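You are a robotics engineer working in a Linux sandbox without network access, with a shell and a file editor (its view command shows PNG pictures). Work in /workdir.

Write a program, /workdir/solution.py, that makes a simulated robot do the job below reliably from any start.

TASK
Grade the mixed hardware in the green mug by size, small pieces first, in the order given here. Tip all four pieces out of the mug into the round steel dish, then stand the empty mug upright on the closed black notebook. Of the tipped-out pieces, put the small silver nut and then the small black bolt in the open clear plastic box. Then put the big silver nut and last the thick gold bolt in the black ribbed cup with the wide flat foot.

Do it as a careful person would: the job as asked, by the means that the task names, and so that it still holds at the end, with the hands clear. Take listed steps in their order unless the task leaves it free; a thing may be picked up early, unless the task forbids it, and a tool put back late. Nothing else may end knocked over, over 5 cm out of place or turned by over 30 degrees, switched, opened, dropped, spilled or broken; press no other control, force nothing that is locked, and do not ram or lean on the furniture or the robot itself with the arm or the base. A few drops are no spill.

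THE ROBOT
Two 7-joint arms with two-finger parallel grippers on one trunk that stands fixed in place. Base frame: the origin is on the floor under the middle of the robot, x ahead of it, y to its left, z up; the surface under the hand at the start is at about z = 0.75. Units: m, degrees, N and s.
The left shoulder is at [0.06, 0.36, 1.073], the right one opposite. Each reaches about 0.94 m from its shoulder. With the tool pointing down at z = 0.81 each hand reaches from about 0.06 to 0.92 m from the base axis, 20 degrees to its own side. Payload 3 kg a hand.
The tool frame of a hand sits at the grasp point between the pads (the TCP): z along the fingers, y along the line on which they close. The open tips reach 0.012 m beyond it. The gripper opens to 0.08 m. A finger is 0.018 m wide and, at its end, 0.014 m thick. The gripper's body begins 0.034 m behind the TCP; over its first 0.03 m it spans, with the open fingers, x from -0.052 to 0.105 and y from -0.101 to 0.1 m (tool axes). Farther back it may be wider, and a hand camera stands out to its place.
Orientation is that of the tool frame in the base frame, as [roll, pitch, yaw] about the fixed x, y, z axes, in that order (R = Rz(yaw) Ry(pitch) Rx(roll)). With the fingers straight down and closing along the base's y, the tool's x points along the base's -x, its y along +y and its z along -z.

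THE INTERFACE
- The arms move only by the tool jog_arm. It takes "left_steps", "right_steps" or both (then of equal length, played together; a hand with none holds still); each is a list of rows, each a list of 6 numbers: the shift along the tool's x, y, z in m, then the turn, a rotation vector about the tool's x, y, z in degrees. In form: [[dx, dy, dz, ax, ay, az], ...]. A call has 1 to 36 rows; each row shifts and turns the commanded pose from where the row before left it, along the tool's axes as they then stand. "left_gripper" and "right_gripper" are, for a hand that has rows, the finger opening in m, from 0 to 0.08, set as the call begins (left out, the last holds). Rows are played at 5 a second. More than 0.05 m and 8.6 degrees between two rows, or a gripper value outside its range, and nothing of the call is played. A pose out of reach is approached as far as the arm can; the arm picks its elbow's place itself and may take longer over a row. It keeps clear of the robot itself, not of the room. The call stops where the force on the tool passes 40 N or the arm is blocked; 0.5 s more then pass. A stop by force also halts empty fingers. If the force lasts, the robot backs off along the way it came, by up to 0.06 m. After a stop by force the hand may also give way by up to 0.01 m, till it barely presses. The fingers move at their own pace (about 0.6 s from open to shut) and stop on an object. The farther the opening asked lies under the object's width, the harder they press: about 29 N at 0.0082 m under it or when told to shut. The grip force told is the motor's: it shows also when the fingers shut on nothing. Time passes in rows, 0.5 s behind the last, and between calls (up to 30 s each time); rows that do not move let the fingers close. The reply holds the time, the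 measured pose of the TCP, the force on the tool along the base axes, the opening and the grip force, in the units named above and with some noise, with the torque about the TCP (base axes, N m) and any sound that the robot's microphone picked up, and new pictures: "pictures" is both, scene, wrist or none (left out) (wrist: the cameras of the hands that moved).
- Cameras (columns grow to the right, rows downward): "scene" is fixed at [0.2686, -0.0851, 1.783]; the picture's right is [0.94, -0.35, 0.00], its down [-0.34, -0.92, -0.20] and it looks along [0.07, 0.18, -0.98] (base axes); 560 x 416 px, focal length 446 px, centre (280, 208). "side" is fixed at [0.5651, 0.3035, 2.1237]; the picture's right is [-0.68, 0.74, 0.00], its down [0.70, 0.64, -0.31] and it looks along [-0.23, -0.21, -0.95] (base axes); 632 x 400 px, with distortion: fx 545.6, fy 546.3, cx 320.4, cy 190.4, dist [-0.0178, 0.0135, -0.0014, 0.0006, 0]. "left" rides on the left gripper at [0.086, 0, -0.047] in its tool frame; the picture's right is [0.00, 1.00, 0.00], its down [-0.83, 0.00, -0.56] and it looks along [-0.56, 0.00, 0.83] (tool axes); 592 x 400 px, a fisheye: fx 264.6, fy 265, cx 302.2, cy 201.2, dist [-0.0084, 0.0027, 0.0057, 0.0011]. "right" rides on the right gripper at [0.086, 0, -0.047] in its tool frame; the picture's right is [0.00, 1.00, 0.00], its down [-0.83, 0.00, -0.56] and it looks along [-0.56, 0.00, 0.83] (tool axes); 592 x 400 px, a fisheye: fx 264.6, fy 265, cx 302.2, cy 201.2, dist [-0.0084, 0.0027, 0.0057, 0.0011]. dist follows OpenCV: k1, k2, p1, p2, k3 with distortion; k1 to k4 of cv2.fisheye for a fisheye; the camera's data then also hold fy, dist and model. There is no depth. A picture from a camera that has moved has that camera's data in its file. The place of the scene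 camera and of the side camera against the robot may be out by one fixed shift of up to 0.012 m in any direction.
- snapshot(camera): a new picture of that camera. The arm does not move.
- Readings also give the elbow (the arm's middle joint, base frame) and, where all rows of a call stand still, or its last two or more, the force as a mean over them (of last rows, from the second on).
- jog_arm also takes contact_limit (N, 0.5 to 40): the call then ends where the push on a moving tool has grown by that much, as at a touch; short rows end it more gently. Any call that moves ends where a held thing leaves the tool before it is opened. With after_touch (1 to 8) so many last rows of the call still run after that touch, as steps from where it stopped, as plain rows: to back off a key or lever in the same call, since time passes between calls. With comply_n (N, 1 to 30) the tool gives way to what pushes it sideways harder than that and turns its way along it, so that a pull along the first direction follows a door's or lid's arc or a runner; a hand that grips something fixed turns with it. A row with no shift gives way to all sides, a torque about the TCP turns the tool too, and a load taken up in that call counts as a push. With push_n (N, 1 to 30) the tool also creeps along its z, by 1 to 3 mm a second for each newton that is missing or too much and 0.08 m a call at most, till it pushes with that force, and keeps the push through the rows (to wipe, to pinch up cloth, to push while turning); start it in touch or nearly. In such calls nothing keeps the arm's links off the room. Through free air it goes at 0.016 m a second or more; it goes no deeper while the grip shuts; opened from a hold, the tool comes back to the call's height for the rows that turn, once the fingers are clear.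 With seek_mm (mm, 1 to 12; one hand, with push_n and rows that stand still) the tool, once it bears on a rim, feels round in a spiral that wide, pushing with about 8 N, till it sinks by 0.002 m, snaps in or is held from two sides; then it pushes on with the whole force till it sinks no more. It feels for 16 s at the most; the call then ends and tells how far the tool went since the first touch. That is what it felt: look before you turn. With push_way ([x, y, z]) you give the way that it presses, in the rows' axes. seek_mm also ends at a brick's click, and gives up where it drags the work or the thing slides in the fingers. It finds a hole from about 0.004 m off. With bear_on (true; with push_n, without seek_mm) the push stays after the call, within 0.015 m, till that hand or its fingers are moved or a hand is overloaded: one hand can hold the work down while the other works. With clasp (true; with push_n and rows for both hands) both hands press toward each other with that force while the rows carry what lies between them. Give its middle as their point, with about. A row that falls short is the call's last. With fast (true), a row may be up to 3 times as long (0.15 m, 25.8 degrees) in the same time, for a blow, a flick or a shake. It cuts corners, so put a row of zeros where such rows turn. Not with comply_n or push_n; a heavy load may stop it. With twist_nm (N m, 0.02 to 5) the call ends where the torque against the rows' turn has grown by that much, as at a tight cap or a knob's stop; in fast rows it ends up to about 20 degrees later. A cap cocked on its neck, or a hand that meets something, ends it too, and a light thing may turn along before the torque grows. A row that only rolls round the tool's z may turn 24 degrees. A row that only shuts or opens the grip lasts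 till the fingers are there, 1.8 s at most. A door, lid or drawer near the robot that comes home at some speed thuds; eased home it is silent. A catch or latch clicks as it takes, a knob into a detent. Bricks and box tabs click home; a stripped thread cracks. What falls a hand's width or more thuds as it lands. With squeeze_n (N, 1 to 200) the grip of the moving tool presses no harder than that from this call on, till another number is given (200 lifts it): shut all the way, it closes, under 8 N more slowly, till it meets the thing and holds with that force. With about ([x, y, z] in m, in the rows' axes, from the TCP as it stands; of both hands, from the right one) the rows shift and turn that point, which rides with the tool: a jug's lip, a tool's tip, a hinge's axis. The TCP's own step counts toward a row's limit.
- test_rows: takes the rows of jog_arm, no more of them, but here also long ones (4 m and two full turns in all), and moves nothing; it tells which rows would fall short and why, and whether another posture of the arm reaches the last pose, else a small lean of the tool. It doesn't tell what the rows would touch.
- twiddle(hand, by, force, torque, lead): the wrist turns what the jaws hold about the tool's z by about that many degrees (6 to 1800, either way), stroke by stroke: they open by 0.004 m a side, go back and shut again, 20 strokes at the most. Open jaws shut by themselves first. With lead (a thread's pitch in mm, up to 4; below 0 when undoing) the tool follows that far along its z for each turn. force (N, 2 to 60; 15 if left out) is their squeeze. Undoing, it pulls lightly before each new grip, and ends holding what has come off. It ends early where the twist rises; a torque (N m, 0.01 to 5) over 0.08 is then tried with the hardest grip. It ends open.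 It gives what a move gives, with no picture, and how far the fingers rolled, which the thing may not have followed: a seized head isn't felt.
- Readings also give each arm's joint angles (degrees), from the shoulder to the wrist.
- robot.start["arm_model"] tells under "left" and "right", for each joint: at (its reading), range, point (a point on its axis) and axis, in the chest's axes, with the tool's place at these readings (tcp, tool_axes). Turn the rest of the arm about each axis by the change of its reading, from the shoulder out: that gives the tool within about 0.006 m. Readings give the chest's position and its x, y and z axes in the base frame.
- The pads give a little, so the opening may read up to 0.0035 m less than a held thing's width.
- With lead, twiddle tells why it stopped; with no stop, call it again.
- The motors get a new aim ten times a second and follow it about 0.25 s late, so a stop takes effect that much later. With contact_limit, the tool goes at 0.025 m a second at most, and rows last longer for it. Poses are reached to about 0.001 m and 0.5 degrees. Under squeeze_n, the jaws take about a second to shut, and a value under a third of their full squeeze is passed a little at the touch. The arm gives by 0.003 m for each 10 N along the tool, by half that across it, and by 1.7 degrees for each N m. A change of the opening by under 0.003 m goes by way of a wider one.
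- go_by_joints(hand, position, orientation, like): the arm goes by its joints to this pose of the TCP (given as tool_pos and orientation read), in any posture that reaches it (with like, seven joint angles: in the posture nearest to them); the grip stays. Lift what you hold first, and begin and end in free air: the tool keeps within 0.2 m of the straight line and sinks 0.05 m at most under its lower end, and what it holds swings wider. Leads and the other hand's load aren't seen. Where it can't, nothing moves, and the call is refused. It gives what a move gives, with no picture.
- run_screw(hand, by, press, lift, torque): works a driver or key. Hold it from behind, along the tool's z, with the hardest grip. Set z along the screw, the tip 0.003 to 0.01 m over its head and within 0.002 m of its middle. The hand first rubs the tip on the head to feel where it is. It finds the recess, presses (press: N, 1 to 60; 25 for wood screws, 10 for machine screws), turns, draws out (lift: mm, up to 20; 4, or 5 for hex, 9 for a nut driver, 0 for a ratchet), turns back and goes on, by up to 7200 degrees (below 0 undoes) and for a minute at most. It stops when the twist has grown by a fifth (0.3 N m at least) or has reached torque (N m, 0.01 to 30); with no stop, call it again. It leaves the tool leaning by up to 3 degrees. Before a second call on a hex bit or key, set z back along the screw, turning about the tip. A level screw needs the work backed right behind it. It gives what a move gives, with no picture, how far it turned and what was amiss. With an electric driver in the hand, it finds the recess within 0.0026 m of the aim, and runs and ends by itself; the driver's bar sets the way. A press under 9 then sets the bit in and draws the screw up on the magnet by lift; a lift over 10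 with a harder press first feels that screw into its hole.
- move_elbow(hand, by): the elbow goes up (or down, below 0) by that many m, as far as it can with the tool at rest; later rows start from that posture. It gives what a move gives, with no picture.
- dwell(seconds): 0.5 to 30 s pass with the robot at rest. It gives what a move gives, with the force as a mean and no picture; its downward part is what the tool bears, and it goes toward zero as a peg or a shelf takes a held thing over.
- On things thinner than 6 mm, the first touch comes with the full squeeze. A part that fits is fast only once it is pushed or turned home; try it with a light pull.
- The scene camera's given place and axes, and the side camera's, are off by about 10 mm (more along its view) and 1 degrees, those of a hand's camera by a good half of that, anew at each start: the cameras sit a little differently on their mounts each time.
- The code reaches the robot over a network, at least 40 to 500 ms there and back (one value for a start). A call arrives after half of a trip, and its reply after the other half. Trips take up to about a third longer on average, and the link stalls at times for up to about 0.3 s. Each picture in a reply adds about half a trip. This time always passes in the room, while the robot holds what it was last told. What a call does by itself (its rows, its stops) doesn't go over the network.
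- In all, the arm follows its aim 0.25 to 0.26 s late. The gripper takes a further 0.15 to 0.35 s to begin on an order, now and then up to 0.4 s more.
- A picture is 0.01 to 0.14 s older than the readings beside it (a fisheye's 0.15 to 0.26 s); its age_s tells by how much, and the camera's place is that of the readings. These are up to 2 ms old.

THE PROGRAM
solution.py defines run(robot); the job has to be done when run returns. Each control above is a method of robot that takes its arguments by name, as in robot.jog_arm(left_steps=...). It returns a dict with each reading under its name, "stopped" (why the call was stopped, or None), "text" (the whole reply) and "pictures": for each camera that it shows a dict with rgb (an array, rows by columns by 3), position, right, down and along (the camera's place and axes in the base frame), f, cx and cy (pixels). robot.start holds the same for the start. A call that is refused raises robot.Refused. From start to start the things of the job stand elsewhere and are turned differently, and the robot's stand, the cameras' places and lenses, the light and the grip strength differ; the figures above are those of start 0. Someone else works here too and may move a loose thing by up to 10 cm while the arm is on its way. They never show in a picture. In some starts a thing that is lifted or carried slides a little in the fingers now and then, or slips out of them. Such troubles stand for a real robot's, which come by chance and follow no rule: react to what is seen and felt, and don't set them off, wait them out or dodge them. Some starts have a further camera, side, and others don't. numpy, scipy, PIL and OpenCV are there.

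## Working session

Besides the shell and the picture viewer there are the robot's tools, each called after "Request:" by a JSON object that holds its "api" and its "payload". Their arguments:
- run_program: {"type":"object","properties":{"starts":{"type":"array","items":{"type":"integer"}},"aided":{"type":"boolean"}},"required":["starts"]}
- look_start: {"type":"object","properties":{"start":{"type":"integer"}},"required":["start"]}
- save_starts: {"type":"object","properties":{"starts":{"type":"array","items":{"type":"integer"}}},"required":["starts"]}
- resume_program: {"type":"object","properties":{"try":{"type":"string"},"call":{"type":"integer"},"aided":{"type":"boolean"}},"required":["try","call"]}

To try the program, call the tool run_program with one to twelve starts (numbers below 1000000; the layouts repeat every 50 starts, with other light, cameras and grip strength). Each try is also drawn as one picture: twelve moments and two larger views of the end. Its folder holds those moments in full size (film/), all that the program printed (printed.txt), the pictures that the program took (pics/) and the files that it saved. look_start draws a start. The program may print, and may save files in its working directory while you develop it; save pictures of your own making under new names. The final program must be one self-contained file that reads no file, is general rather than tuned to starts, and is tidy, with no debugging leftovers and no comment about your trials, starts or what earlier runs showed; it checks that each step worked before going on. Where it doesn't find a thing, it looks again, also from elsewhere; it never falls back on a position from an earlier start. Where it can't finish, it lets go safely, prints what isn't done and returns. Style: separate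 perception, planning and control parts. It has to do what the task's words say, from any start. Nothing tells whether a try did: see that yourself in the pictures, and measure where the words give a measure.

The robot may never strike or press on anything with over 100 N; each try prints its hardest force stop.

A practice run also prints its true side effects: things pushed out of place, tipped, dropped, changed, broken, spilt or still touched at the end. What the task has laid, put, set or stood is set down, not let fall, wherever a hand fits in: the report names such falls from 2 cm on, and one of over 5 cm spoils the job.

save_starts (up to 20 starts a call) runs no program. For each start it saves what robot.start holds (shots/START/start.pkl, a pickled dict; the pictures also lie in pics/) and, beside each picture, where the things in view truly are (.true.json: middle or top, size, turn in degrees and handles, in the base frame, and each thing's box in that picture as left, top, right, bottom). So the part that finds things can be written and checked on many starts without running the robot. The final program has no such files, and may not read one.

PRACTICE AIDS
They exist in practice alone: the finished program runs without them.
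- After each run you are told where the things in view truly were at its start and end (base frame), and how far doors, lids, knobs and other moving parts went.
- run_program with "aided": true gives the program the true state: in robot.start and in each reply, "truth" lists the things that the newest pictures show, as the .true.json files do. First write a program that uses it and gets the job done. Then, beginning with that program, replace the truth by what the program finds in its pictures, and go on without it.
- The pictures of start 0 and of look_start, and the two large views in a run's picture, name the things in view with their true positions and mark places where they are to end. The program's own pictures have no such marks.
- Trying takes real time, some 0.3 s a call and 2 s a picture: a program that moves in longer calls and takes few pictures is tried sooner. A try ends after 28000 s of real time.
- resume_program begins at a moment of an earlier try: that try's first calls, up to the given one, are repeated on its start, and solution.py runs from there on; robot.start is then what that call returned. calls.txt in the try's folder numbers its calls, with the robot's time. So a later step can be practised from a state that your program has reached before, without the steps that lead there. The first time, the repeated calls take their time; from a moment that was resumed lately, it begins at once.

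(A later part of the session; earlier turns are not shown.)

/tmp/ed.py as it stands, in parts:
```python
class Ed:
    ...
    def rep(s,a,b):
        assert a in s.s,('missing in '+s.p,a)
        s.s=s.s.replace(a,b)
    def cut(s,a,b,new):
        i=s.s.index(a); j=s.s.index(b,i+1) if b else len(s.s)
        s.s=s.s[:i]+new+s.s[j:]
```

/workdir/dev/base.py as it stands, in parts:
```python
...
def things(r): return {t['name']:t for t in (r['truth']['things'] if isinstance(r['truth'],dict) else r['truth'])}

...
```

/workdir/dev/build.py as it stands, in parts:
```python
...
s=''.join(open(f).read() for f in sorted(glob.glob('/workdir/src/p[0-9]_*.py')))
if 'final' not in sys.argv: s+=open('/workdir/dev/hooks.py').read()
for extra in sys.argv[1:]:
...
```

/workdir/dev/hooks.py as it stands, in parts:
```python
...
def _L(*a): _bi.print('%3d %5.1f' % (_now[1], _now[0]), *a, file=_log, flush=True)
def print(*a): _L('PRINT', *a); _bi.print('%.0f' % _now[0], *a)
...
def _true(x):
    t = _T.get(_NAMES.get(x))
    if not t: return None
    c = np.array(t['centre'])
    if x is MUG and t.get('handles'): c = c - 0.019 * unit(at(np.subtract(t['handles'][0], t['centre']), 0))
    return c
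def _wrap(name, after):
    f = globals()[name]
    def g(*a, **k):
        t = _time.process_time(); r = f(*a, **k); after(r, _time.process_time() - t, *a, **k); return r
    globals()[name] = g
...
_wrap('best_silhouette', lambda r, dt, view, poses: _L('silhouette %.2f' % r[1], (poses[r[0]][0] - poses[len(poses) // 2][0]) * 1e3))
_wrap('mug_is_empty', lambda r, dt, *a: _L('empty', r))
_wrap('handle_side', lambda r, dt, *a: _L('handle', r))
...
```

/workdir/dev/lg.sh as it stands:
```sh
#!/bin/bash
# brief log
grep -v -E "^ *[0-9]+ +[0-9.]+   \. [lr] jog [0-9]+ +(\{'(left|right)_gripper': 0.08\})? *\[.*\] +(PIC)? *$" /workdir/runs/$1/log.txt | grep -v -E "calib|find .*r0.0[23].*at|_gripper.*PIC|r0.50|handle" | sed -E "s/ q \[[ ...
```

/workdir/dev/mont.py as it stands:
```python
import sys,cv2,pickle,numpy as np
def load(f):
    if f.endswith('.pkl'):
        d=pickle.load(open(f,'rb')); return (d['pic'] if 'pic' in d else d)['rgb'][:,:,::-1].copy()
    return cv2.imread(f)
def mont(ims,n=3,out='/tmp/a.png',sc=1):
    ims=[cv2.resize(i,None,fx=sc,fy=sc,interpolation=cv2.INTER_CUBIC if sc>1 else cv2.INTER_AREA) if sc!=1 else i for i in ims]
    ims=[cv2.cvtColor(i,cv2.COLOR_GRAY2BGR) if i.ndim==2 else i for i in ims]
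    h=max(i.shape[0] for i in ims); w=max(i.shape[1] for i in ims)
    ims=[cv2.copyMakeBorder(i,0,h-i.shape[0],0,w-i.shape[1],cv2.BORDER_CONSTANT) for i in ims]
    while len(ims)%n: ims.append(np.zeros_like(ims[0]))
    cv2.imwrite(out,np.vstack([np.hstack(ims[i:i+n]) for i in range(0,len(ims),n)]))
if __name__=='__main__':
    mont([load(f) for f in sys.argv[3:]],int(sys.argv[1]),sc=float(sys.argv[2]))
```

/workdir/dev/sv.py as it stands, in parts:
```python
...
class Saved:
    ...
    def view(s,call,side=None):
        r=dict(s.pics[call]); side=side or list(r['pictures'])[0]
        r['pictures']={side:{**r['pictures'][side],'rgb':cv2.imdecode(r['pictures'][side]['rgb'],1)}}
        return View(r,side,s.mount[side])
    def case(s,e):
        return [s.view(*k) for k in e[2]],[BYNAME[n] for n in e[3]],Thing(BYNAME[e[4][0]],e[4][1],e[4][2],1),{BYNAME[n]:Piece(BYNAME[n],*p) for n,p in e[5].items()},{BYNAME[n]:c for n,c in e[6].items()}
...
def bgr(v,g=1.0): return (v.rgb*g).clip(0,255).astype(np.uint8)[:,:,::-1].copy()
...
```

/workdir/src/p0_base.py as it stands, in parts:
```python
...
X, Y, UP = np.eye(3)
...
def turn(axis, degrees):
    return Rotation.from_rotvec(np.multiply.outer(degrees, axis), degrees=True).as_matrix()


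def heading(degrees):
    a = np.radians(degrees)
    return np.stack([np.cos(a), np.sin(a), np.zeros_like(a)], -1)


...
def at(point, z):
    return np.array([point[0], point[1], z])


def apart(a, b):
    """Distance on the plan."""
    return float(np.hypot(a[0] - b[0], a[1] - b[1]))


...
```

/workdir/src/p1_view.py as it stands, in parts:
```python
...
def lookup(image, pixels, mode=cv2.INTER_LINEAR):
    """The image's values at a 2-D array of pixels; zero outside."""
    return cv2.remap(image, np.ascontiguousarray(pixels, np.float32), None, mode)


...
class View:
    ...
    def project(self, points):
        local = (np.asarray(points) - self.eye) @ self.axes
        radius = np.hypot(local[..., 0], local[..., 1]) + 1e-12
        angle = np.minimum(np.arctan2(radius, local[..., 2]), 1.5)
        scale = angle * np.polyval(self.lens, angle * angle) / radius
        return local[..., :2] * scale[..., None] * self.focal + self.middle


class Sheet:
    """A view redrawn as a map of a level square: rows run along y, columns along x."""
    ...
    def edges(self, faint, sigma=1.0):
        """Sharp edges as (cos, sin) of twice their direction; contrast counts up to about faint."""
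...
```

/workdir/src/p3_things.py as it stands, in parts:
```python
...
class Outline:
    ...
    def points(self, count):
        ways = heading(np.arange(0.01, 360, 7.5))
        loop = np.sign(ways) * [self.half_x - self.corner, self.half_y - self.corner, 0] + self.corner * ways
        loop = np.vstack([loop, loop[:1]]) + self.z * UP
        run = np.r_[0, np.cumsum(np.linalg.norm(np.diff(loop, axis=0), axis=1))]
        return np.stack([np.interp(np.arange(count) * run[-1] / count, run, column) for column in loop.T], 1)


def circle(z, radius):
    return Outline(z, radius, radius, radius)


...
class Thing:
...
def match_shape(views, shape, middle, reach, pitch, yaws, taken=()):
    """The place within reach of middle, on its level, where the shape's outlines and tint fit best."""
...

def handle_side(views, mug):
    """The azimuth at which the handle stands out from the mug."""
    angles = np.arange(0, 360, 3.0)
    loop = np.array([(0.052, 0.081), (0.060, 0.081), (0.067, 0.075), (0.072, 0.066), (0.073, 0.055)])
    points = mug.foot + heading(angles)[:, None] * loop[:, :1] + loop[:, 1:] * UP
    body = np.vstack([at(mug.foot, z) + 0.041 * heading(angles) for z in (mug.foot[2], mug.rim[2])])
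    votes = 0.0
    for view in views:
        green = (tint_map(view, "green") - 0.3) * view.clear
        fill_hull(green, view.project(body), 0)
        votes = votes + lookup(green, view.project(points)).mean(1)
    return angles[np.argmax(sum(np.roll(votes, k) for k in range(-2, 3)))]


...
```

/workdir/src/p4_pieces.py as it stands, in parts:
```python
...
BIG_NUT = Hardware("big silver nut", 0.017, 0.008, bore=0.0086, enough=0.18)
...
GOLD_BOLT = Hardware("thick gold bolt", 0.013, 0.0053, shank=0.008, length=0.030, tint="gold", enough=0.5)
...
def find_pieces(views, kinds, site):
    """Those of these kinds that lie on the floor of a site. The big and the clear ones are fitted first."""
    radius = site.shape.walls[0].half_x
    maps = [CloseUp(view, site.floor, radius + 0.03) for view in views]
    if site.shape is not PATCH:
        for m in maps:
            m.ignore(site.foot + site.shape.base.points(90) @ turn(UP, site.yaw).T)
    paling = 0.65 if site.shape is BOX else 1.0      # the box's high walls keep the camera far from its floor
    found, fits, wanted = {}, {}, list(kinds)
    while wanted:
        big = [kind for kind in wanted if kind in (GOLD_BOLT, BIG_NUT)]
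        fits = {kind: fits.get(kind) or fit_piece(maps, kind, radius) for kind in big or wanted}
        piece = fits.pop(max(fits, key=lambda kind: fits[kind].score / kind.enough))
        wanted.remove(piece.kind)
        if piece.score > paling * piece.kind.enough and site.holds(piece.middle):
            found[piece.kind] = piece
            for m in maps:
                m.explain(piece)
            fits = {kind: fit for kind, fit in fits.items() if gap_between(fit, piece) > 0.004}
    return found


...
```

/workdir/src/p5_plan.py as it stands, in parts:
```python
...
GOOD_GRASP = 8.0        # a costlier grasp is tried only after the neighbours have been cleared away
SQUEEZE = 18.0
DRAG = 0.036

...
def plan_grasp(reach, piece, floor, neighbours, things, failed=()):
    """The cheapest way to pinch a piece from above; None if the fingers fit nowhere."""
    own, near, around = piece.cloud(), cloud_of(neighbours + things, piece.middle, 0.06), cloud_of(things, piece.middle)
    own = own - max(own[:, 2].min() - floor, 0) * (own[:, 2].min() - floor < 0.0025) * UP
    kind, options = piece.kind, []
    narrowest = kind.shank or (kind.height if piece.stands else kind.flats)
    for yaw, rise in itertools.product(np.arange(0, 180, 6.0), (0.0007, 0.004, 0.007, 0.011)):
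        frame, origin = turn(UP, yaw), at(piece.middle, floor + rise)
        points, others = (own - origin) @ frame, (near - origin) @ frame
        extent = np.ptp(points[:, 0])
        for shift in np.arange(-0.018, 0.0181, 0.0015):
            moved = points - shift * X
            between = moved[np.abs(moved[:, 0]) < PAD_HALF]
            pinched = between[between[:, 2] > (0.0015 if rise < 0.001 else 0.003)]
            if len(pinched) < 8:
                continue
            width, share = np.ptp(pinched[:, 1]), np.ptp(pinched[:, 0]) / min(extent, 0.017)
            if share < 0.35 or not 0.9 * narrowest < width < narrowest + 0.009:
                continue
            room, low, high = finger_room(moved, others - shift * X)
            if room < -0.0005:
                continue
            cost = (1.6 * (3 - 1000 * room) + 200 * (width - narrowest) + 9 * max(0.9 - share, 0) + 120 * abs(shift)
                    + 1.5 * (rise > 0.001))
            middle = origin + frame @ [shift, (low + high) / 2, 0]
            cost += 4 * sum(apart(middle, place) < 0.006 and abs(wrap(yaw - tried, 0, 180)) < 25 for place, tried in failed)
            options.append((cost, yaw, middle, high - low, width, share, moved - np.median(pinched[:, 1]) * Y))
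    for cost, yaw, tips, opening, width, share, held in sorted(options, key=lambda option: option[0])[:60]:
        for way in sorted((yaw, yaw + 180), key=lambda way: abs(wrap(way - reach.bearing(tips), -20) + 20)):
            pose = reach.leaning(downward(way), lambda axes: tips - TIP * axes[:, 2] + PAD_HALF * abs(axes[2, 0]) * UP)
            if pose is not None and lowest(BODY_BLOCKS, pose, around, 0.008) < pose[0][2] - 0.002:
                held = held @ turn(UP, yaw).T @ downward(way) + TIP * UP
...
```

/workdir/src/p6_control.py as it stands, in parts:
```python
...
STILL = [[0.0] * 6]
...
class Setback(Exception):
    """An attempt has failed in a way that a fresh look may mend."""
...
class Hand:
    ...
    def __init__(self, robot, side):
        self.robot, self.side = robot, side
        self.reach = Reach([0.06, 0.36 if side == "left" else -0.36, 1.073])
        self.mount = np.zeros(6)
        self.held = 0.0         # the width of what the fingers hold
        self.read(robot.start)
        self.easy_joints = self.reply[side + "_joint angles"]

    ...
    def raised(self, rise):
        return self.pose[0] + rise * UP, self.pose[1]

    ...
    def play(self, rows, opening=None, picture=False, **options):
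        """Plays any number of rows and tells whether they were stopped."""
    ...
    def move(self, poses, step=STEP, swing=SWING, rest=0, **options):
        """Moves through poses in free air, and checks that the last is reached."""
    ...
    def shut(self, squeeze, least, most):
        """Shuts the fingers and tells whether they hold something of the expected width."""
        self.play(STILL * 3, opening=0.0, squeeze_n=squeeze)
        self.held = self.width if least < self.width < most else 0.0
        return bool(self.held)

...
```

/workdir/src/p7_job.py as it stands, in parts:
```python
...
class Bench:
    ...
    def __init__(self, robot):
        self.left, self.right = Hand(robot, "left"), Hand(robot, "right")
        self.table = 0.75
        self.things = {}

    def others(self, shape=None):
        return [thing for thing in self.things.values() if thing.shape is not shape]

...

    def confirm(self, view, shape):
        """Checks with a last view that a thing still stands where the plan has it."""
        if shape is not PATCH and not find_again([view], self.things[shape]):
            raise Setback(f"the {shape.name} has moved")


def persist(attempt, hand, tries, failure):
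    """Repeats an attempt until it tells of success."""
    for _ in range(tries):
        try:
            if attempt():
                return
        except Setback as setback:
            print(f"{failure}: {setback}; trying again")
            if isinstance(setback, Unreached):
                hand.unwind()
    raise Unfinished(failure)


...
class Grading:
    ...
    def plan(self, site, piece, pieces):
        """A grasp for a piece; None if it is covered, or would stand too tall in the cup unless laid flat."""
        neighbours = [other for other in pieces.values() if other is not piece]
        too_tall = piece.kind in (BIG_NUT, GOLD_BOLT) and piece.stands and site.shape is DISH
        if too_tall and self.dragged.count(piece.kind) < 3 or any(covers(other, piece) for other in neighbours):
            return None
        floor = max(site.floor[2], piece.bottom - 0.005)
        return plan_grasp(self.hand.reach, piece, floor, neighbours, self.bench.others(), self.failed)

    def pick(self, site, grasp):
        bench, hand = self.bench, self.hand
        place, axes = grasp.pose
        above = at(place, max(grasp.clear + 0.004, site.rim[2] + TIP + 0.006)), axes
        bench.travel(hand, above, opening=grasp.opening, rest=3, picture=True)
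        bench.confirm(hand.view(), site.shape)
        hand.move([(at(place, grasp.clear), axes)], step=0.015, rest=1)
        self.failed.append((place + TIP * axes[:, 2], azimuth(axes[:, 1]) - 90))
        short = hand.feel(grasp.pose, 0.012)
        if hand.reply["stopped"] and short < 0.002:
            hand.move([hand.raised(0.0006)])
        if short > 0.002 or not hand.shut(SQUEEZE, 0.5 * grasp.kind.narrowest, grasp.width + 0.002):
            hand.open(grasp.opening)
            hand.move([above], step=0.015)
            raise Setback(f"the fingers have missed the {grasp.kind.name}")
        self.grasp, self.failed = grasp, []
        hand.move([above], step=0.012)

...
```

```bash
cd /workdir && echo "=== 12"; dev/lg.sh 015_start12 140 | grep -v -E "silhouette|find (black note|green)" | sed -n 5,85p; grep -E "find steel" runs/015_start12/log.txt | tail -5; echo "=== 8"; grep -v "calib" runs/015_start8/log.txt | sed -n 25,50p | cut -c1-200
```

```text
=== 12
18 inhand pivot 2 tilt 43 true 43
20 . r 9 c: 4.0 [633.7 -210.3 853.7] w6.4 STOP4
21 . r 3 g: 0.03 [633.8 -210.2 853.7] w30.1 
23 empty True
29 piece small nut 0.35 tilt 78 at [19.8 -53.5 6.8] err [0.2 -0.1 1.7]
29 piece black bolt 0.88 tilt 91 at [-10.6 -13.2 4.5] err [0.8 0.2 1.5]
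29 piece big nut 0.30 tilt 89 at [0.1 -22.3 9.8] err [0.5 0.1 1.8]
29 piece gold bolt 1.03 tilt 94 at [-38.2 -5.4 6.7] err [1.2 0. 1.7]
29 grasp small nut cost 9.3 width 6.4 open 12.8 at [324.3 -140.9 776.7] lean 0 0.3s
29 grasp small nut cost 9.3 width 6.4 open 12.8 at [324.3 -140.9 776.7] lean 0 0.3s
32 . l 8 c: 3.0 [323.7 -140.9 777.2] w12.5 
33 . l 3 g: 0.0 [323.8 -140.9 777.3] w4.6 
34 release steel dish at [26.6 23.4 12.5] tips 0.5 lean 0 0.4s
36 . l 12 c: 3.0 [335.1 -73.4 776.9] w4.6 STOP12
37 . l 3 g: 0.0090 [335.1 -73.4 776.9] w9.4 
43 piece small nut 0.40 tilt 87 at [32.3 14.4 6.3] err [0.7 0.8 1.3]
43 piece black bolt 0.93 tilt 96 at [-10.7 -12.7 4. ] err [0.7 0.7 1. ]
43 piece big nut 0.31 tilt 88 at [0.1 -22.3 9.3] err [0.5 0.1 1.3]
43 piece gold bolt 0.97 tilt 94 at [-38.4 -5.1 6.6] err [1. 0.3 1.5]
43 grasp small nut firm cost 0.1 width 5.5 open 14.6 at [340.3 -81.4 776.7] lean 0 0.4s
46 . l 7 c: 3.0 [339.9 -81.8 776.3] w14.8 STOP7
48 . l 3 g: 0.0 [340.1 -81.9 777.3] w4.9 
50 find clear box 1 r0.12 z750 0.54 at [304.8 218. ] err [1.8 -1. ]
50 release clear box at [5.8 4.5 32. ] tips 20.0 lean 12 2.5s
52 . l 14 c: 3.0 [310.6 222.5 784.5] w4.9 
53 . l 3 g: 0.0090 [310.5 222.5 784.5] w14.8 
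57 piece clear box | small nut 0.25 tilt 85 at [-20.4 19.4 5.1] err [0.6 0.4 -0.4]
62 piece black bolt 0.85 tilt 92 at [-10.7 -13. 5.1] err [0.7 0.4 2.1]
62 piece big nut 0.28 tilt 92 at [-0.1 -22. 10.2] err [0.3 0.4 2.2]
62 piece gold bolt 1.01 tilt 94 at [-38.2 -5.4 7. ] err [1.2 -0. 1.9]
62 grasp black bolt cost 9.2 width 9.5 open 18.2 at [296.9 -91. 776.7] lean 0 0.2s
62 grasp black bolt cost 9.2 width 9.5 open 18.2 at [296.9 -91. 776.7] lean 0 0.2s
65 . l 8 c: 3.0 [296.2 -91.6 776.3] w18.0 
66 . l 3 g: 0.0 [296.3 -90.9 776.7] w0.0 
67 . l 3 g: 0.0181 [296.3 -90.9 776.7] w17.7 
68 PRINT the black bolt is not in the clear box: the fingers have missed the small black bolt; trying again
73 piece black bolt 0.93 tilt 87 at [-6.8 -16.8 4.9] err [0.6 0.6 1.9]
73 piece big nut 0.31 tilt 91 at [9.6 -21.1 9.8] err [1. 0.3 1.7]
73 piece gold bolt 1.00 tilt 95 at [-38.4 -5.2 6.7] err [1. 0.2 1.7]
73 grasp black bolt firm cost 2.1 width 12.9 open 23.4 at [298. -108.9 776.7] lean 0 0.3s
76 . l 6 c: 3.0 [298.4 -108.5 776.4] w23.7 
77 . l 3 g: 0.0 [298.5 -109.2 776.6] w4.0 
79 find clear box 1 r0.12 z750 0.55 at [304.8 218. ] err [1.8 -1. ]
79 release clear box at [-23.8 -25.7 33.1] tips 21.1 lean 14 2.1s
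81 . l 13 c: 3.0 [281.2 191.1 786.7] w4.0 
82 . l 3 g: 0.0090 [281.1 191.2 786.8] w9.8 
86 piece clear box | black bolt 0.99 tilt 92 at [-30.2 -25.9 3.8] err [0.8 0.1 0.3]
86 piece clear box | small nut 0.24 tilt 99 at [-21. 19. 5.4] err [-0. 0. -0.2]
91 piece big nut 0.24 tilt 86 at [12.5 -19.8 9.7] err [0.9 0.6 1.7]
91 piece gold bolt 1.03 tilt 94 at [-38.2 -5.3 6.8] err [1.2 0.1 1.7]
91 DRAG big nut (array([320.6, -115.5, 793.9]), array([17.2, 31.6, 0. ]))
93 . l 9 c: 2.0 [320.3 -115.2 793.2] w0.0 STOP9
94 . l 15 push_n: 3 [337.8 -84.3 793.3] w0.0 
100 piece big nut 0.28 tilt 101 at [27.4 6.3 10.3] err [-1.2 -0.3 2.3]
100 piece gold bolt 0.98 tilt 95 at [-38.5 -5.4 6.6] err [0.9 0. 1.6]
100 DRAG big nut (array([336.8, -89.2, 794.5]), array([-35.1, -7.9, 0. ]))
102 . l 9 c: 2.0 [336.5 -89. 793.2] w0.1 STOP9
103 . l 15 push_n: 3 [301.3 -97. 793.4] w0.1 
109 piece big nut 0.31 tilt 86 at [-0.4 -0.8 9.4] err [1. 0.6 1.4]
109 piece gold bolt 1.09 tilt 94 at [-38.5 -5.4 6.6] err [0.9 0. 1.5]
109 DRAG big nut (array([307.5, -96.4, 793.6]), array([35.1, 8. , 0. ]))
111 . l 9 c: 2.0 [308.1 -96.6 793.4] w0.1 STOP8
112 . l 15 push_n: 3 [342.3 -88.1 793.1] w0.1 
118 piece big nut 0.36 tilt 89 at [30.9 5.3 9.9] err [0.3 0.7 1.9]
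118 piece gold bolt 1.01 tilt 94 at [-38.2 -5.4 6.9] err [1.2 0. 1.9]
118 grasp big nut firm cost 0.1 width 8.7 open 18.7 at [339.3 -90.3 776.7] lean 0 0.3s
121 . l 9 c: 3.0 [339.2 -90.2 776.5] w18.6 
122 . l 3 g: 0.0 [339.3 -90.2 776.6] w8.1 
124 find black cup 1 r0.12 z750 1.01 at [492.8 55.6] err [1.8 0.6]
124 release black cup at [-0.1 -0.1 16.2] tips 4.2 lean 0 0.2s
126 . l 9 c: 3.0 [493. 55.6 769.7] w8.1 
127 . l 3 g: 0.0121 [492.9 55.8 769.7] w13.9 
131 piece black cup | big nut 0.49 tilt 89 at [0. -0.4 10.8] err [0.6 -0. 2.2]
136 piece gold bolt 1.08 tilt 95 at [-38.3 -5.2 6.6] err [1.1 0.2 1.6]
136 grasp gold bolt firm cost 1.8 width 8.2 open 16.5 at [276.8 -108.9 776.7] lean 0 0.3s
137 PRINT the gold bolt is not in the black cup: the steel dish has moved; trying again
142 piece gold bolt 1.00 tilt 94 at [-38.3 -5.4 6.7] err [1.1 -0. 1.6]
142 grasp gold bolt firm cost 1.6 width 7.8 open 16.2 at [276.9 -109.1 776.7] lean 0 0.4s
143 PRINT the gold bolt is not in the black cup: the steel dish has moved; trying again
148 piece gold bolt 0.98 tilt 95 at [-38.4 -5.4 6.8] err [1. 0. 1.8]
148 grasp gold bolt firm cost 1.8 width 8.1 open 16.4 at [276.8 -109. 776.7] lean 0 0.3s
215 845.7 find steel dish 1 r0.03 z750 0.23 at [296.  -96.4] err [-12.   -0.4]
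220 863.6 find steel dish 5 r0.03 z750 0.64 at [308.4 -95.6] err [0.4 0.4]
221 871.6 find steel dish 1 r0.03 z750 0.24 at [295.2 -95.6] err [-12.8   0.4]
226 888.4 find steel dish 5 r0.03 z750 0.63 at [308.4 -95.6] err [0.4 0.4]
227 897.3 find steel dish 1 r0.03 z750 0.23 at [294.4 -94.8] err [-13.6   1.2]
=== 8
 11  61.6   . r jog 5  [ 431.2 -160.8  895.1] w0.0 f [0.5 0.3 0.4] q [  16    5    0  143   48   56 -142]  
 11  61.6 PRINT the mug does not stand empty on the notebook: it has slipped from the fingers; trying again
 12  62.4   . r jog 1  [ 431.1 -160.7  895.6] w0.0 f [-0.5 -0.3  0.3] q [  16    5    0  143   48   56 -143]  stopped in row 1 (right hand): the held thing left the tool; the comma
 13  63.2   . r jog 1  [ 431.3 -161.   914.4] w0.0 f [ 0.   0.2 -0.3] q [  15    2    0  143   47   58 -140]  
 13  63.2 PRINT the mug does not stand empty on the notebook: the arm was stopped; trying again
 14  64.0   . r jog 1  [ 431.6 -160.7  935.2] w0.0 f [ 0.9 -0.4 -0.2] q [  15   -1    0  143   45   60 -138]  
 15  68.8   . r jog 17 {'right_gripper': 0.08} [ 416.7 -160.   917.1] w79.8 f [ 0.4 -0.2 -0.1] q [ 10  -4  21 147  -2  46 -18] PIC 
 15  68.8 find green mug 1 r0.12 z751 0.66 at [ 448.  -142.4] err [2.  0.6]
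 16  71.4   . r jog 9 {'right_gripper': 0.08} [ 465.  -121.6  916.9] w79.8 f [ 1.2 -0.4  0.5] q [ 11   5  21 136  -7  49 -15] PIC 
 16  71.4 find green mug 1 r0.12 z751 0.37 at [ 448.  -143.2] err [ 2.  -0.2]
 16  71.4 find green mug 1 r0.12 z764 0.26 at [ 442.8 -150. ] err [-3.2 -7. ]
 16  71.4 handle 264.0
 17  75.3   . r jog 15 {'right_gripper': 0.036} [ 479.3 -125.8  870.6] w35.9 f [ 0.2  0.4 -0.9] q [  -4   16   22  134   46   50 -137] PIC 
 17  75.3 silhouette 0.85 [-2. -2.  0.]
 18  77.9   . r jog 9 {'contact_limit': 4.0} [ 480.6 -125.2  836.5] w35.9 f [0.7 0.7 0.5] q [  -3   21   22  133   46   46 -139]  
 19  79.5   . r jog 3 {'right_gripper': 0.0} [ 480.5 -125.1  836.7] w6.2 f [-0.6  0.1  1.7] q [  -3   21   22  133   46   46 -139]  
 20  81.1   . r jog 5  [ 479.5 -124.9  896.4] w6.5 f [ 0.4  0.1 -3.1] q [  -4   12   23  135   46   52 -135]  
 21  83.9   . r jog 11  [249.9   4.  923.9] w6.5 f [ 0.   0.7 -2.7] q [ 14 -13  52 153  10  36 -90] PIC 
 21  83.9 find steel dish 1 r0.12 z751 0.46 at [336.   67.2] err [1.  0.2]
 21  83.9 silhouette 0.96 [ 0.2 -0.1  0.2]
 21  83.9 inhand pivot 2 tilt 43 true 45
 22  88.6   . r jog 18  [398.   71.9 842.8] w6.5 f [ 0.4  0.1 -3.4] q [ 39  34  30 117 -74  76 -31]  
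 23  96.5   . r jog 36  [390.2  75.2 845.1] w6.4 f [ 0.5  0.  -3.9] q [ 45  38  27 114 -77  87 -28]  
 24 103.0   . r jog 30  [385.2  77.9 846. ] w6.4 f [-0.8  0.1 -3.2] q [ 50  42  25 112 -79  96 -26]  
 25 105.0   . r jog 7  [371.6  88.3 858.4] w6.4 f [ 1.2  0.2 -2.8] q [ 58  48  22 106 -82 110 -25]  
 26 108.2   . r jog 12  [414.1  61.3 925.3] w6.0 f [ 0.5 -0.6 -2.8] q [  6  17  46 126 -28  44 -76]  
```

```bash
cd /workdir && grep -E "^ *(3[0-5]|7[4-7]|8[5-9]|9[0-2]) " runs/015_start4/log.txt | sed -E "s/ q \[[^]]*\]//" | cut -c1-230; dev/lg.sh 015_start4 140 | grep -v -E "silhouette|find (black note|green)" | sed -n 63,110p
```

```text
 30 147.4   . l jog 13 {'left_gripper': 0.016975209098790297} [401.2 163.5 811.7] w17.2 f [ 0.   0.9 -0.8] PIC 
 30 147.4 find steel dish 1 r0.03 z751 0.21 at [398.8 146.8] err [-4.2  4.8]
 31 149.3   . l jog 3  [402.7 166.8 790.4] w17.2 f [ 0.3 -0.3  0.2]  
 32 152.2   . l jog 8 {'contact_limit': 3.0} [400.9 165.4 776.4] w17.2 f [-0.3 -0.3  0.2]  stopped in row 8 (left hand): the force on the tool changed by as much
 33 153.3   . l jog 1  [401.6 164.6 776.2] w17.2 f [-0.7  0.4  0.2]  
 34 154.7   . l jog 3 {'left_gripper': 0.0} [401.6 164.8 776.9] w10.0 f [0.5 1.1 0. ]  stopped in row 1 (left hand): the force on the tool passed its limit a
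 35 156.2   . l jog 3  [400.4 165.7 810.2] w10.0 f [0.2 0.  0.1]  
 74 307.1   . l jog 3  [380.8 172.9 786.9] w21.7 f [-0.2 -0.8 -0.1]  
 75 309.0   . l jog 5 {'contact_limit': 3.0} [379.9 173.2 780.6] w21.7 f [ 0.1 -0.7  0.5]  
 76 311.1   . l jog 3 {'left_gripper': 0.0} [379.8 173.3 779.6] w0.0 f [-0.6 -0.6  0.3]  stopped in row 1 (left hand): the held thing left the tool; the comman
 77 313.0   . l jog 3 {'left_gripper': 0.02171038756138262} [379.8 173.2 779.6] w22.0 f [-0.5 -0.7  0.1]  
 85 346.7   . l jog 3  [365.  142.5 785.8] w20.8 f [ 0.4 -0.1 -0.1]  
 86 348.8   . l jog 6 {'contact_limit': 3.0} [363.8 141.6 776.6] w20.8 f [ 0.4 -0.6 -0.1]  
 87 350.3   . l jog 3 {'left_gripper': 0.0} [363.9 141.7 776.3] w13.0 f [-0.1  0.2 -0.3]  stopped in row 1 (left hand): the force on the tool passed its limit a
 88 351.8   . l jog 3  [364.3 141.5 810.4] w13.0 f [ 0.1 -0.7  0.4]  
 88 351.8 release steel dish at [  0.5 -29.8  12.7] tips 0.7 lean 0 0.2s
 89 355.9   . l jog 15  [401.  113.8 823.3] w13.0 f [ 0.6 -0.4 -0.7] PIC 
 89 355.9 find steel dish 1 r0.03 z751 0.30 at [400.4 146. ] err [0.4 2. ]
 90 359.6   . l jog 12 {'contact_limit': 3.0} [400.8 112.8 777.1] w13.0 f [-0.2  0.5 -0.2]  
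 91 361.1   . l jog 3 {'left_gripper': 0.017} [401.3 112.3 777.2] w17.0 f [-0.1 -0.5  0.2]  
 92 362.8   . l jog 4  [401.4 114.  821.6] w17.0 f [ 0.5 -0.1  0.7]  
97 piece gold bolt 0.94 tilt 95 at [29.8 -2.4 7.2] err [0.2 -0.8 2.2]
97 grasp black bolt cost 10.6 width 12.5 open 22.8 at [364. 145. 776.8] lean 0 0.2s
97 grasp big nut None 0.2s
97 grasp black bolt cost 10.6 width 12.5 open 22.8 at [364. 145. 776.8] lean 0 0.2s
100 . l 6 c: 3.0 [363.4 144.4 778.5] w23.0 
101 . l 3 g: 0.0 [362.5 144.1 778.7] w3.9 
102 release steel dish at [-0.1 -33.5 12.7] tips 0.7 lean 0 0.3s
104 . l 11 c: 3.0 [401.3 111.2 779.1] w3.9 
105 . l 3 g: 0.0090 [401.3 111.2 779.2] w9.2 
111 piece black bolt 1.16 tilt 98 at [-9.5 -39.6 4.5] err [0.1 -0.8 1.6]
111 piece big nut 0.60 tilt 4 at [-33. 34.4 6. ] err [0.6 -0.8 2.1]
111 piece gold bolt 0.93 tilt 95 at [32.1 -1. 7.7] err [-0.3 -1.2 2.8]
111 grasp black bolt firm cost 3.2 width 5.5 open 12.6 at [389.4 107.3 776.8] lean 0 0.3s
114 . l 6 c: 3.0 [389.3 108. 778.2] w12.9 
115 . l 3 g: 0.0 [389.7 107.8 777.2] w3.7 
117 find clear box 1 r0.12 z751 0.61 at [371.6 338.8] err [-0.4 -2.2]
117 release clear box at [-1.2 -35.9 27.5] tips 15.5 lean 4 1.7s
119 . l 14 c: 3.0 [369.8 301.5 779.4] w4.0 
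120 . l 3 g: 0.0090 [369.7 301.6 779.4] w9.7 
124 piece clear box | black bolt 1.12 tilt 90 at [-11. -19.2 4.6] err [-0.2 -0.6 1.2]
124 piece clear box | small nut 0.43 tilt 102 at [-6.7 -26.9 5.9] err [-8.9 -34.3 3.5]
129 piece big nut 0.64 tilt 6 at [-33.5 34.6 5.8] err [0.1 -0.6 1.9]
129 piece gold bolt 0.98 tilt 95 at [31.9 -1.1 7.7] err [-0.5 -1.3 2.8]
129 grasp big nut firm cost 3.7 width 18.0 open 27.1 at [362.5 175.2 780.1] lean 0 0.2s
132 . l 6 c: 3.0 [362.2 175.7 781.2] w27.4 
133 . l 3 g: 0.0 [362.3 175.7 781.3] w16.4 
135 find black cup 1 r0.12 z751 0.97 at [584.4 191.2] err [0.4 -0.8]
135 release black cup at [5.9 -1.2 34.5] tips 22.5 lean 0 0.5s
137 . l 6 c: 3.0 [590.2 189.7 788.7] w16.4 
138 . l 3 g: 0.0204 [589.9 189.3 788.7] w20.0 
142 piece black cup | big nut 0.48 tilt 96 at [8.5 -8.6 11.6] err [0.1 -1.4 3.2]
147 piece gold bolt 1.05 tilt 94 at [31.9 -1.2 8.1] err [-0.5 -1.4 3.2]
147 grasp gold bolt firm cost 0.1 width 8.7 open 18.6 at [423.4 143.5 776.8] lean 0 0.4s
150 . l 8 c: 3.0 [423.6 143.8 777.7] w18.7 
151 . l 3 g: 0.0 [423.7 143.6 777.3] w6.8 
153 find black cup 1 r0.12 z751 0.97 at [584. 191.2] err [-0. -0.8]
153 release black cup at [0.3 -0.7 32.4] tips 20.4 lean 0 0.1s
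155 . l 6 c: 3.0 [584.4 190.9 785.9] w6.7 
156 . l 3 g: 0.012 [584.4 190.8 784.9] w11.9 
160 piece black cup | gold bolt 1.23 tilt 99 at [4. 0.4 7.4] err [-0. -1.4 2. ]
160 piece black cup | big nut 0.47 tilt 99 at [8.3 -9. 12. ] err [0.3 -1.8 3.6]
161 END
```

```bash
cd /workdir && cat > dev/t13.py <<'E'
# show single views with a thing's outline: t13.py run:call ...
from sv import *
ims=[]
for a in sys.argv[1:]:
    run,_,calls=a.partition(':'); s=Saved(run)
    for call in map(int,calls.split(',')):
        v=s.view(call); im=bgr(v,1.2)
        for e in s.things:
            if e[1]==call:
                sh=BYNAME[e[3]]
                for foot,yaw,col in [(e[4],e[6][1] if e[6] else 0,(0,255,0))]+([(e[6][0],e[6][1],(0,0,255))] if e[6] else []):
                    for o in (sh.top,sh.base):
                        for p in v.project(foot+o.points(40)@turn(UP,yaw).T): cv2.circle(im,tuple(int(x) for x in p),1,col,-1)
        ims.append(im)
mont(ims,2)
E
OMP_NUM_THREADS=1 python3 dev/t13.py 015_start12:137,119 015_start4:30,84
```

```text
(no output)
```

View /tmp/a.png

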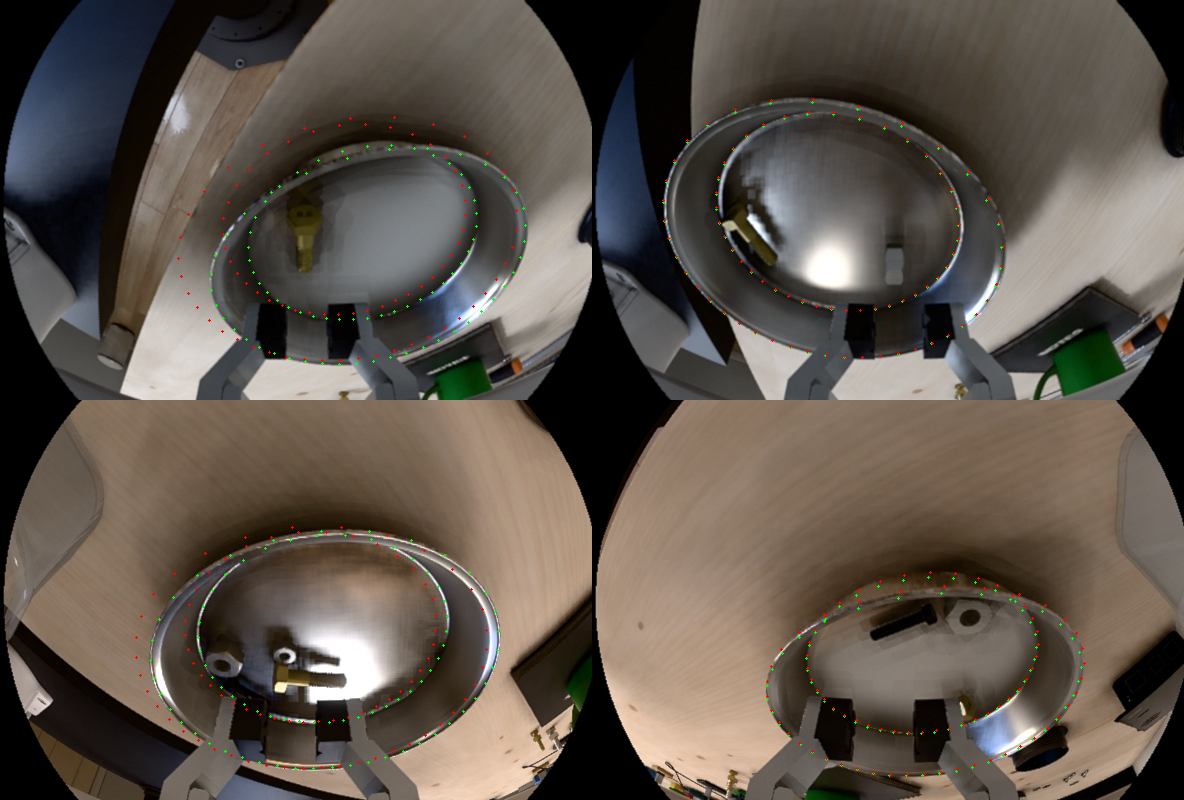

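```bash
cd /workdir && cat > dev/t14.py <<'E'
# confirm views: image-space support at the known place and at displaced places
from sv import *
def field_of(view,faint=0.1,sigma=1.2):
    class S: pass
    s=S(); s.log=np.log(view.rgb.astype(np.float32)+6); s.clear=view.clear
    return Sheet.edges(s,faint,sigma)
def support(view,field,thing,shifts,outline):
    loop=thing.foot+outline.points(120)@turn(UP,thing.yaw).T
    px=view.project(loop[None]+shifts[:,None])
    t=np.roll(px,-1,1)-np.roll(px,1,1); a=2*np.arctan2(t[...,1],t[...,0])
    f=lookup(field,px); c=lookup(view.clear,px,cv2.INTER_NEAREST)
    return (f[...,0]*np.cos(a)+f[...,1]*np.sin(a)).sum(1)/(c.sum(1)+20)
near=0.001*np.array([(x,y,z) for x in range(-3,4) for y in range(-3,4) for z in (-2,0,2)])
rs=np.random.default_rng(0)
res={}
for run in sys.argv[1:]:
    s=Saved(run); last={}
    for e in s.things:
        sh=BYNAME[e[3]]
        if len(e[2])==1 and e[5]<0.03 and sh in last:
            v=s.view(*e[2][0]); th=Thing(sh,e[4],last[sh],1); f=field_of(v)
            def sc(th): return (support(v,f,th,near,sh.top)+0.6*support(v,f,th,near,sh.base)).max()
            far=[Thing(sh,th.foot+rs.uniform(0.015,0.1)*heading(rs.uniform(0,360)),th.yaw,1) for _ in range(12)]
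            old=lambda t: match_shape([v],sh,t.foot,0.004,0.002,[t.yaw]).score
            res.setdefault(sh.name,[]).append((sc(th),max(sc(t) for t in far),old(th),max(old(t) for t in far[:6])))
        elif e[6]: last[sh]=e[6][1]
np.set_printoptions(precision=2)
for n,r in res.items():
    r=np.array(r); print(n,len(r))
    for i,l in enumerate(('img true','img moved','old true','old moved')): print('  ',l,np.percentile(r[:,i],[0,5,25,50,75,95,100]))
E
OMP_NUM_THREADS=1 python3 dev/t14.py 015_start{2,4,5,8,9,10,11,12} > /tmp/o1 & OMP_NUM_THREADS=1 python3 dev/t14.py 014_start{0,1,2,3,10,37} >/tmp/o2; wait; cat /tmp/o1 /tmp/o2
```

```text
steel dish 82
   img true [0.24 0.38 0.43 0.49 0.56 0.69 0.78]
   img moved [0.06 0.08 0.09 0.11 0.13 0.16 0.22]
   old true [0.19 0.2  0.23 0.28 0.36 0.5  0.55]
   old moved [0.04 0.07 0.09 0.11 0.16 0.19 0.29]
clear box 16
   img true [0.18 0.2  0.24 0.26 0.28 0.33 0.34]
   img moved [0.07 0.08 0.1  0.12 0.15 0.19 0.22]
   old true [0.35 0.35 0.44 0.48 0.52 0.56 0.59]
   old moved [0.07 0.08 0.1  0.16 0.22 0.29 0.3 ]
black cup 15
   img true [0.52 0.56 0.66 0.71 0.77 0.86 0.87]
   img moved [0.08 0.08 0.09 0.12 0.18 0.27 0.27]
   old true [0.58 0.62 0.67 0.7  0.74 0.76 0.76]
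   old moved [0.15 0.15 0.21 0.25 0.31 0.39 0.42]
steel dish 40
   img true [0.35 0.42 0.49 0.55 0.61 0.87 0.94]
   img moved [0.07 0.07 0.09 0.11 0.13 0.15 0.23]
   old true [0.24 0.26 0.29 0.36 0.41 0.56 0.57]
   old moved [0.05 0.07 0.09 0.11 0.14 0.19 0.32]
clear box 11
   img true [0.17 0.19 0.24 0.27 0.36 0.4  0.4 ]
   img moved [0.09 0.09 0.11 0.12 0.15 0.23 0.23]
   old true [0.3  0.33 0.38 0.47 0.53 0.54 0.56]
   old moved [0.07 0.07 0.11 0.12 0.15 0.19 0.2 ]
black cup 10
   img true [0.63 0.64 0.7  0.78 0.81 0.97 0.99]
   img moved [0.07 0.09 0.11 0.13 0.19 0.37 0.43]
   old true [0.66 0.67 0.68 0.7  0.74 0.78 0.81]
   old moved [0.16 0.17 0.2  0.25 0.35 0.47 0.49]
```

```bash
cd /workdir && cat > /tmp/e.py <<'E'
import sys; sys.path.insert(0,'/workdir/dev')
from ed import Ed
with Ed('src/p3_things.py') as e:
    e.rep('''def handle_side(views, mug):''','''def is_there(view, thing):
    """Whether a single low view bears out the place of a thing."""
    return match_shape([view], thing.shape, thing.foot, 0.004, 0.002, [thing.yaw]).score > 0.6 * thing.shape.enough


def handle_side(views, mug):''')
with Ed('src/p4_pieces.py') as e:
    e.rep("fits[kind].score / kind.enough","fits[kind].score - kind.enough")
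with Ed('src/p5_plan.py') as e:
    e.rep("(0.0007, 0.004, 0.007, 0.011))","(SKIM, 0.004, 0.007, 0.011))")
    e.rep("(0.0015 if rise < 0.001 else 0.003)]","(0.003 if rise > SKIM else 0.001)]")
    e.rep("1.5 * (rise > 0.001))","1.5 * (rise > SKIM))")
    e.rep("SQUEEZE = 18.0\n","SKIM = 0.0013           # the finger tips keep this far off a floor\nSQUEEZE = 18.0\n")
with Ed('src/p6_control.py') as e:
    e.rep('''                self.held = 0.0
                raise Slipped''','''                self.held = 0.0
                self.play(STILL)
                raise Slipped''')
    e.rep('''        self.play(STILL * 3, opening=0.0, squeeze_n=squeeze)
        self.held = self.width if least < self.width < most else 0.0
''','''        jammed = self.play(STILL * 3, opening=0.0, squeeze_n=squeeze)
        self.held = self.width if least < self.width < most and not jammed else 0.0
''')
with Ed('src/p7_job.py') as e:
    e.rep('''        self.things = {}

''','''        self.things = {}
        self.doubted = None     # the place of a thing that the last check has not borne out

''')
    e.cut('    def confirm(self, view, shape):','def persist(','''    def confirm(self, view, shape):
        """Checks with a last view that a thing still stands where the plan has it, unless a thorough
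        look has just cleared the same doubt."""
        thing, doubted, self.doubted = self.things.get(shape), self.doubted, None
        if thing and (doubted is None or apart(doubted, thing.foot) > 0.004) and not is_there(view, thing):
            self.doubted = thing.foot
            raise Setback(f"the {shape.name} has moved")


''')
    e.rep('''"""A grasp for a piece; None if it is covered, or would stand too tall in the cup unless laid flat."""''','''"""A grasp for a piece; None if it is covered, or is to be laid flat first."""''')
    e.rep("piece.kind in (BIG_NUT, GOLD_BOLT) and piece.stands","piece.kind is GOLD_BOLT and piece.stands")
    e.rep("hand.move([(at(place, grasp.clear), axes)], step=0.015, rest=1)","hand.move([(at(place, grasp.clear), axes)], step=0.005, rest=1, contact_limit=3.0)")
    e.rep("hand.move([hand.raised(0.0006)])","hand.move([hand.raised(SKIM)])")
with Ed('dev/hooks.py') as e:
    e.rep("_wrap('mug_is_empty'","_wrap('is_there', lambda r, dt, view, thing: r or _L('NOT THERE', thing.shape.name, 'err', (thing.foot - _true(thing.shape))[:2] * 1e3))\n_wrap('mug_is_empty'")
E
python3 /tmp/e.py && python3 dev/build.py; for s in 10 2 9 5; do echo "=== $s"; dev/lg.sh 015_start$s 120 | grep -E "PRINT|DRAG|release (cl|bl)|piece (clear|black cup)|g: 0.0 " | cut -c1-100; done
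```

```text
1655 lines
=== 10
10 . r 3 g: 0.0 [384. -258.8 836.3] w6.5 
33 . l 3 g: 0.0 [303.7 -115.7 777.7] w9.4 
35 release clear box at [14.2 18.7 41.8] tips 29.8 lean 22 2.2s
42 piece clear box | small nut 0.21 tilt 94 at [10.3 15.2 5.5] err [-0.5 -0.6 2.9]
51 . l 3 g: 0.0 [286.1 -115.5 777.2] w8.4 
53 release clear box at [-1.3 -22.4 46.1] tips 34.1 lean 26 2.0s
60 piece clear box | black bolt 1.09 tilt 1 at [-10. -22.8 14.5] err [-0.8 -0.6 -0. ]
60 piece clear box | small nut 0.20 tilt 98 at [10.6 14.9 5.3] err [-0.2 -0.9 2.8]
69 . l 3 g: 0.0 [285.1 -83.8 777.6] w6.6 
79 DRAG big nut (array([260.9, -82. , 794.6]), array([35.8, -4.2, 0. ]))
88 DRAG big nut (array([289.8, -86.9, 794.5]), array([20.8, -29.4, 0. ]))
97 DRAG big nut (array([308.6, -111.4, 794.3]), array([-5. , 35.7, 0. ]))
110 . l 3 g: 0.0 [306.3 -89.9 776.2] w7.8 
112 release black cup at [0.2 0.2 16.5] tips 4.5 lean 0 0.4s
119 piece black cup | big nut 0.49 tilt 93 at [-0.1 -0.5 12.1] err [-1.3 -1.1 3.5]
129 . l 3 g: 0.0 [346.5 -99. 776.2] w7.1 
131 release black cup at [0.1 0.1 33.4] tips 21.4 lean 0 0.1s
138 piece black cup | gold bolt 0.96 tilt 10 at [7.9 -12.2 19.2] err [-2.9 2.2 0.7]
138 piece black cup | big nut 0.50 tilt 92 at [-0.9 0.2 13.5] err [-1.7 -0.4 5. ]
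=== 2
10 . r 3 g: 0.0 [381.9 -160.9 838.1] w6.3 
33 . l 3 g: 0.0 [269.8 57.6 778.5] w7.0 
47 . l 3 g: 0.0 [280.5 39.7 776.9] w4.9 
49 release clear box at [29.3 16. 33.1] tips 21.1 lean 14 3.0s
56 piece clear box | small nut 0.28 tilt 84 at [-11.3 24. 5.2] err [-0.3 -0.4 0.2]
65 . l 3 g: 0.0 [305.1 82. 777.1] w3.7 
67 release clear box at [28.2 10.8 35.1] tips 23.1 lean 14 2.6s
74 piece clear box | black bolt 0.96 tilt 91 at [15.8 23.1 3.7] err [-0.2 -0.5 0.6]
74 piece clear box | small nut 0.34 tilt 92 at [21.2 25.4 5.3] err [32.2 1.8 0.3]
79 DRAG big nut (array([300.5, 48.4, 794.5]), array([-34.2, 11.1, 0. ]))
88 DRAG big nut (array([270.3, 58.4, 793.7]), array([36. , -0.5, 0. ]))
97 DRAG big nut (array([297.1, 58.4, 794.5]), array([-35.9, 2.4, 0. ]))
110 . l 3 g: 0.0 [271. 58.5 777.4] w7.7 
112 release black cup at [-0.1 -0.3 16.4] tips 4.4 lean 0 0.2s
119 piece black cup | big nut 0.46 tilt 101 at [-0.9 -2.2 11.9] err [-1.5 -2.2 3.9]
128 . l 3 g: 0.0 [278.6 93.9 778.9] w6.7 
130 release black cup at [-0. 0.3 33.6] tips 21.6 lean 0 0.1s
137 piece black cup | gold bolt 0.93 tilt 2 at [14.9 -7.5 18.5] err [-0.5 -0.3 0.4]
137 piece black cup | big nut 0.40 tilt 100 at [-0.7 -0.9 10.9] err [-1.1 -1.7 2.9]
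=== 9
10 . r 3 g: 0.0 [379.4 -206.2 835.1] w6.7 
33 . l 3 g: 0.0 [348.8 -11.8 776.7] w10.8 
35 release clear box at [11.8 -22.4 28.3] tips 16.3 lean 4 1.8s
42 piece clear box | small nut 0.30 tilt 8 at [17.1 -19.4 4.7] err [0.1 0.4 2. ]
51 . l 3 g: 0.0 [266.6 -36.7 776.3] w3.9 
53 release clear box at [-13.6 15.4 30.8] tips 18.8 lean 10 1.5s
60 piece clear box | black bolt 1.09 tilt 97 at [-17.5 15.4 4. ] err [0.5 -0.2 0.3]
60 piece clear box | small nut 0.40 tilt 89 at [-21.7 9.6 5.2] err [-38.7 29. 2.5]
69 . l 3 g: 0.0 [289.6 -6.5 782.8] w34.5 
71 PRINT the big nut is not in the black cup: the fingers have missed the gold bolt; trying again
80 . l 3 g: 0.0 [298.7 -0.3 777.1] w6.8 
90 DRAG big nut (array([311.7, -24.1, 793.4]), array([-25.5, 25.4, 0. ]))
103 . l 3 g: 0.0 [296.4 -10.9 777.2] w16.7 
105 release black cup at [0. 0. 34.5] tips 22.5 lean 0 0.2s
112 piece black cup | big nut 0.76 tilt 7 at [2.9 0.6 7.3] err [0.1 -0.2 2.6]
122 . l 3 g: 0.0 [336.6 -2.3 776.4] w6.8 
124 release black cup at [-9.2 1.8 34.5] tips 22.5 lean 0 0.1s
131 piece black cup | gold bolt 0.97 tilt 107 at [5. -6.6 11.4] err [1.4 -1.4 -1.3]
131 piece black cup | big nut 0.48 tilt 4 at [2.3 1.1 5.6] err [0.7 0.3 1. ]
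=== 5
10 . r 3 g: 0.0 [380.1 -207.4 836.2] w6.3 
34 . l 3 g: 0.0 [416.5 6.5 777.6] w8.9 
36 release clear box at [29.2 -0.7 32.2] tips 20.2 lean 8 2.6s
43 piece clear box | small nut 0.28 tilt 86 at [18.4 -7.2 5.2] err [0.4 -1.2 -0.6]
52 . l 3 g: 0.0 [381.9 31.4 776.6] w14.6 
62 DRAG black bolt (array([363.5, 67.5, 784.2]), array([11.9, -34. , 0. ]))
75 . l 3 g: 0.0 [373.4 31.4 777.2] w7.9 
77 release clear box at [-32.7 2.5 47.1] tips 35.1 lean 22 2.0s
84 piece clear box | black bolt 0.91 tilt 90 at [-29.8 10. 4.5] err [-0.6 -1. 0.8]
84 piece clear box | small nut 0.28 tilt 86 at [19.2 -6.8 6.1] err [0.4 -0.8 0.3]
89 DRAG big nut (array([402.9, 52.8, 793.5]), array([-3.4, -35.8, 0. ]))
102 . l 3 g: 0.0 [403. 34.6 776.7] w16.8 
104 release black cup at [0.6 1.2 34.5] tips 22.5 lean 0 0.5s
111 piece black cup | big nut 0.56 tilt 16 at [0.1 -0.1 8.1] err [0.3 -1.1 3.4]
121 . l 3 g: 0.0 [437.3 42. 776.4] w6.7 
123 release black cup at [0.1 0.2 27.1] tips 15.1 lean 0 0.1s
130 piece black cup | gold bolt 0.89 tilt 107 at [5. -2.1 11.5] err [1.6 -0.9 -1.2]
130 piece black cup | big nut 0.23 tilt 24 at [0.2 1.1 10. ] err [-0.2 -0.7 5.3]
```

```bash
cd /workdir && OMP_NUM_THREADS=1 python3 - <<'E'
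import sys; sys.path.insert(0,'dev')
from sv import *
ims=[]
for run in ('015_start10','015_start2','015_start4','015_start5','015_start8','015_start9','014_start37','015_start11'):
    s=Saved(run); e=[e for e in s.pieces if e[4][0]=='black cup'][-1]; V,K,site,F,T=s.case(e)
    v=V[0]; c=v.project(site.floor+0.01*UP).astype(int); im=bgr(v,1.6)
    im=np.pad(im,((100,100),(100,100),(0,0)))[c[1]:c[1]+200,c[0]:c[0]+200]
    ims.append(cv2.resize(im,(300,300),interpolation=cv2.INTER_CUBIC))
mont(ims,4)
E
```

```text
(no output)
```

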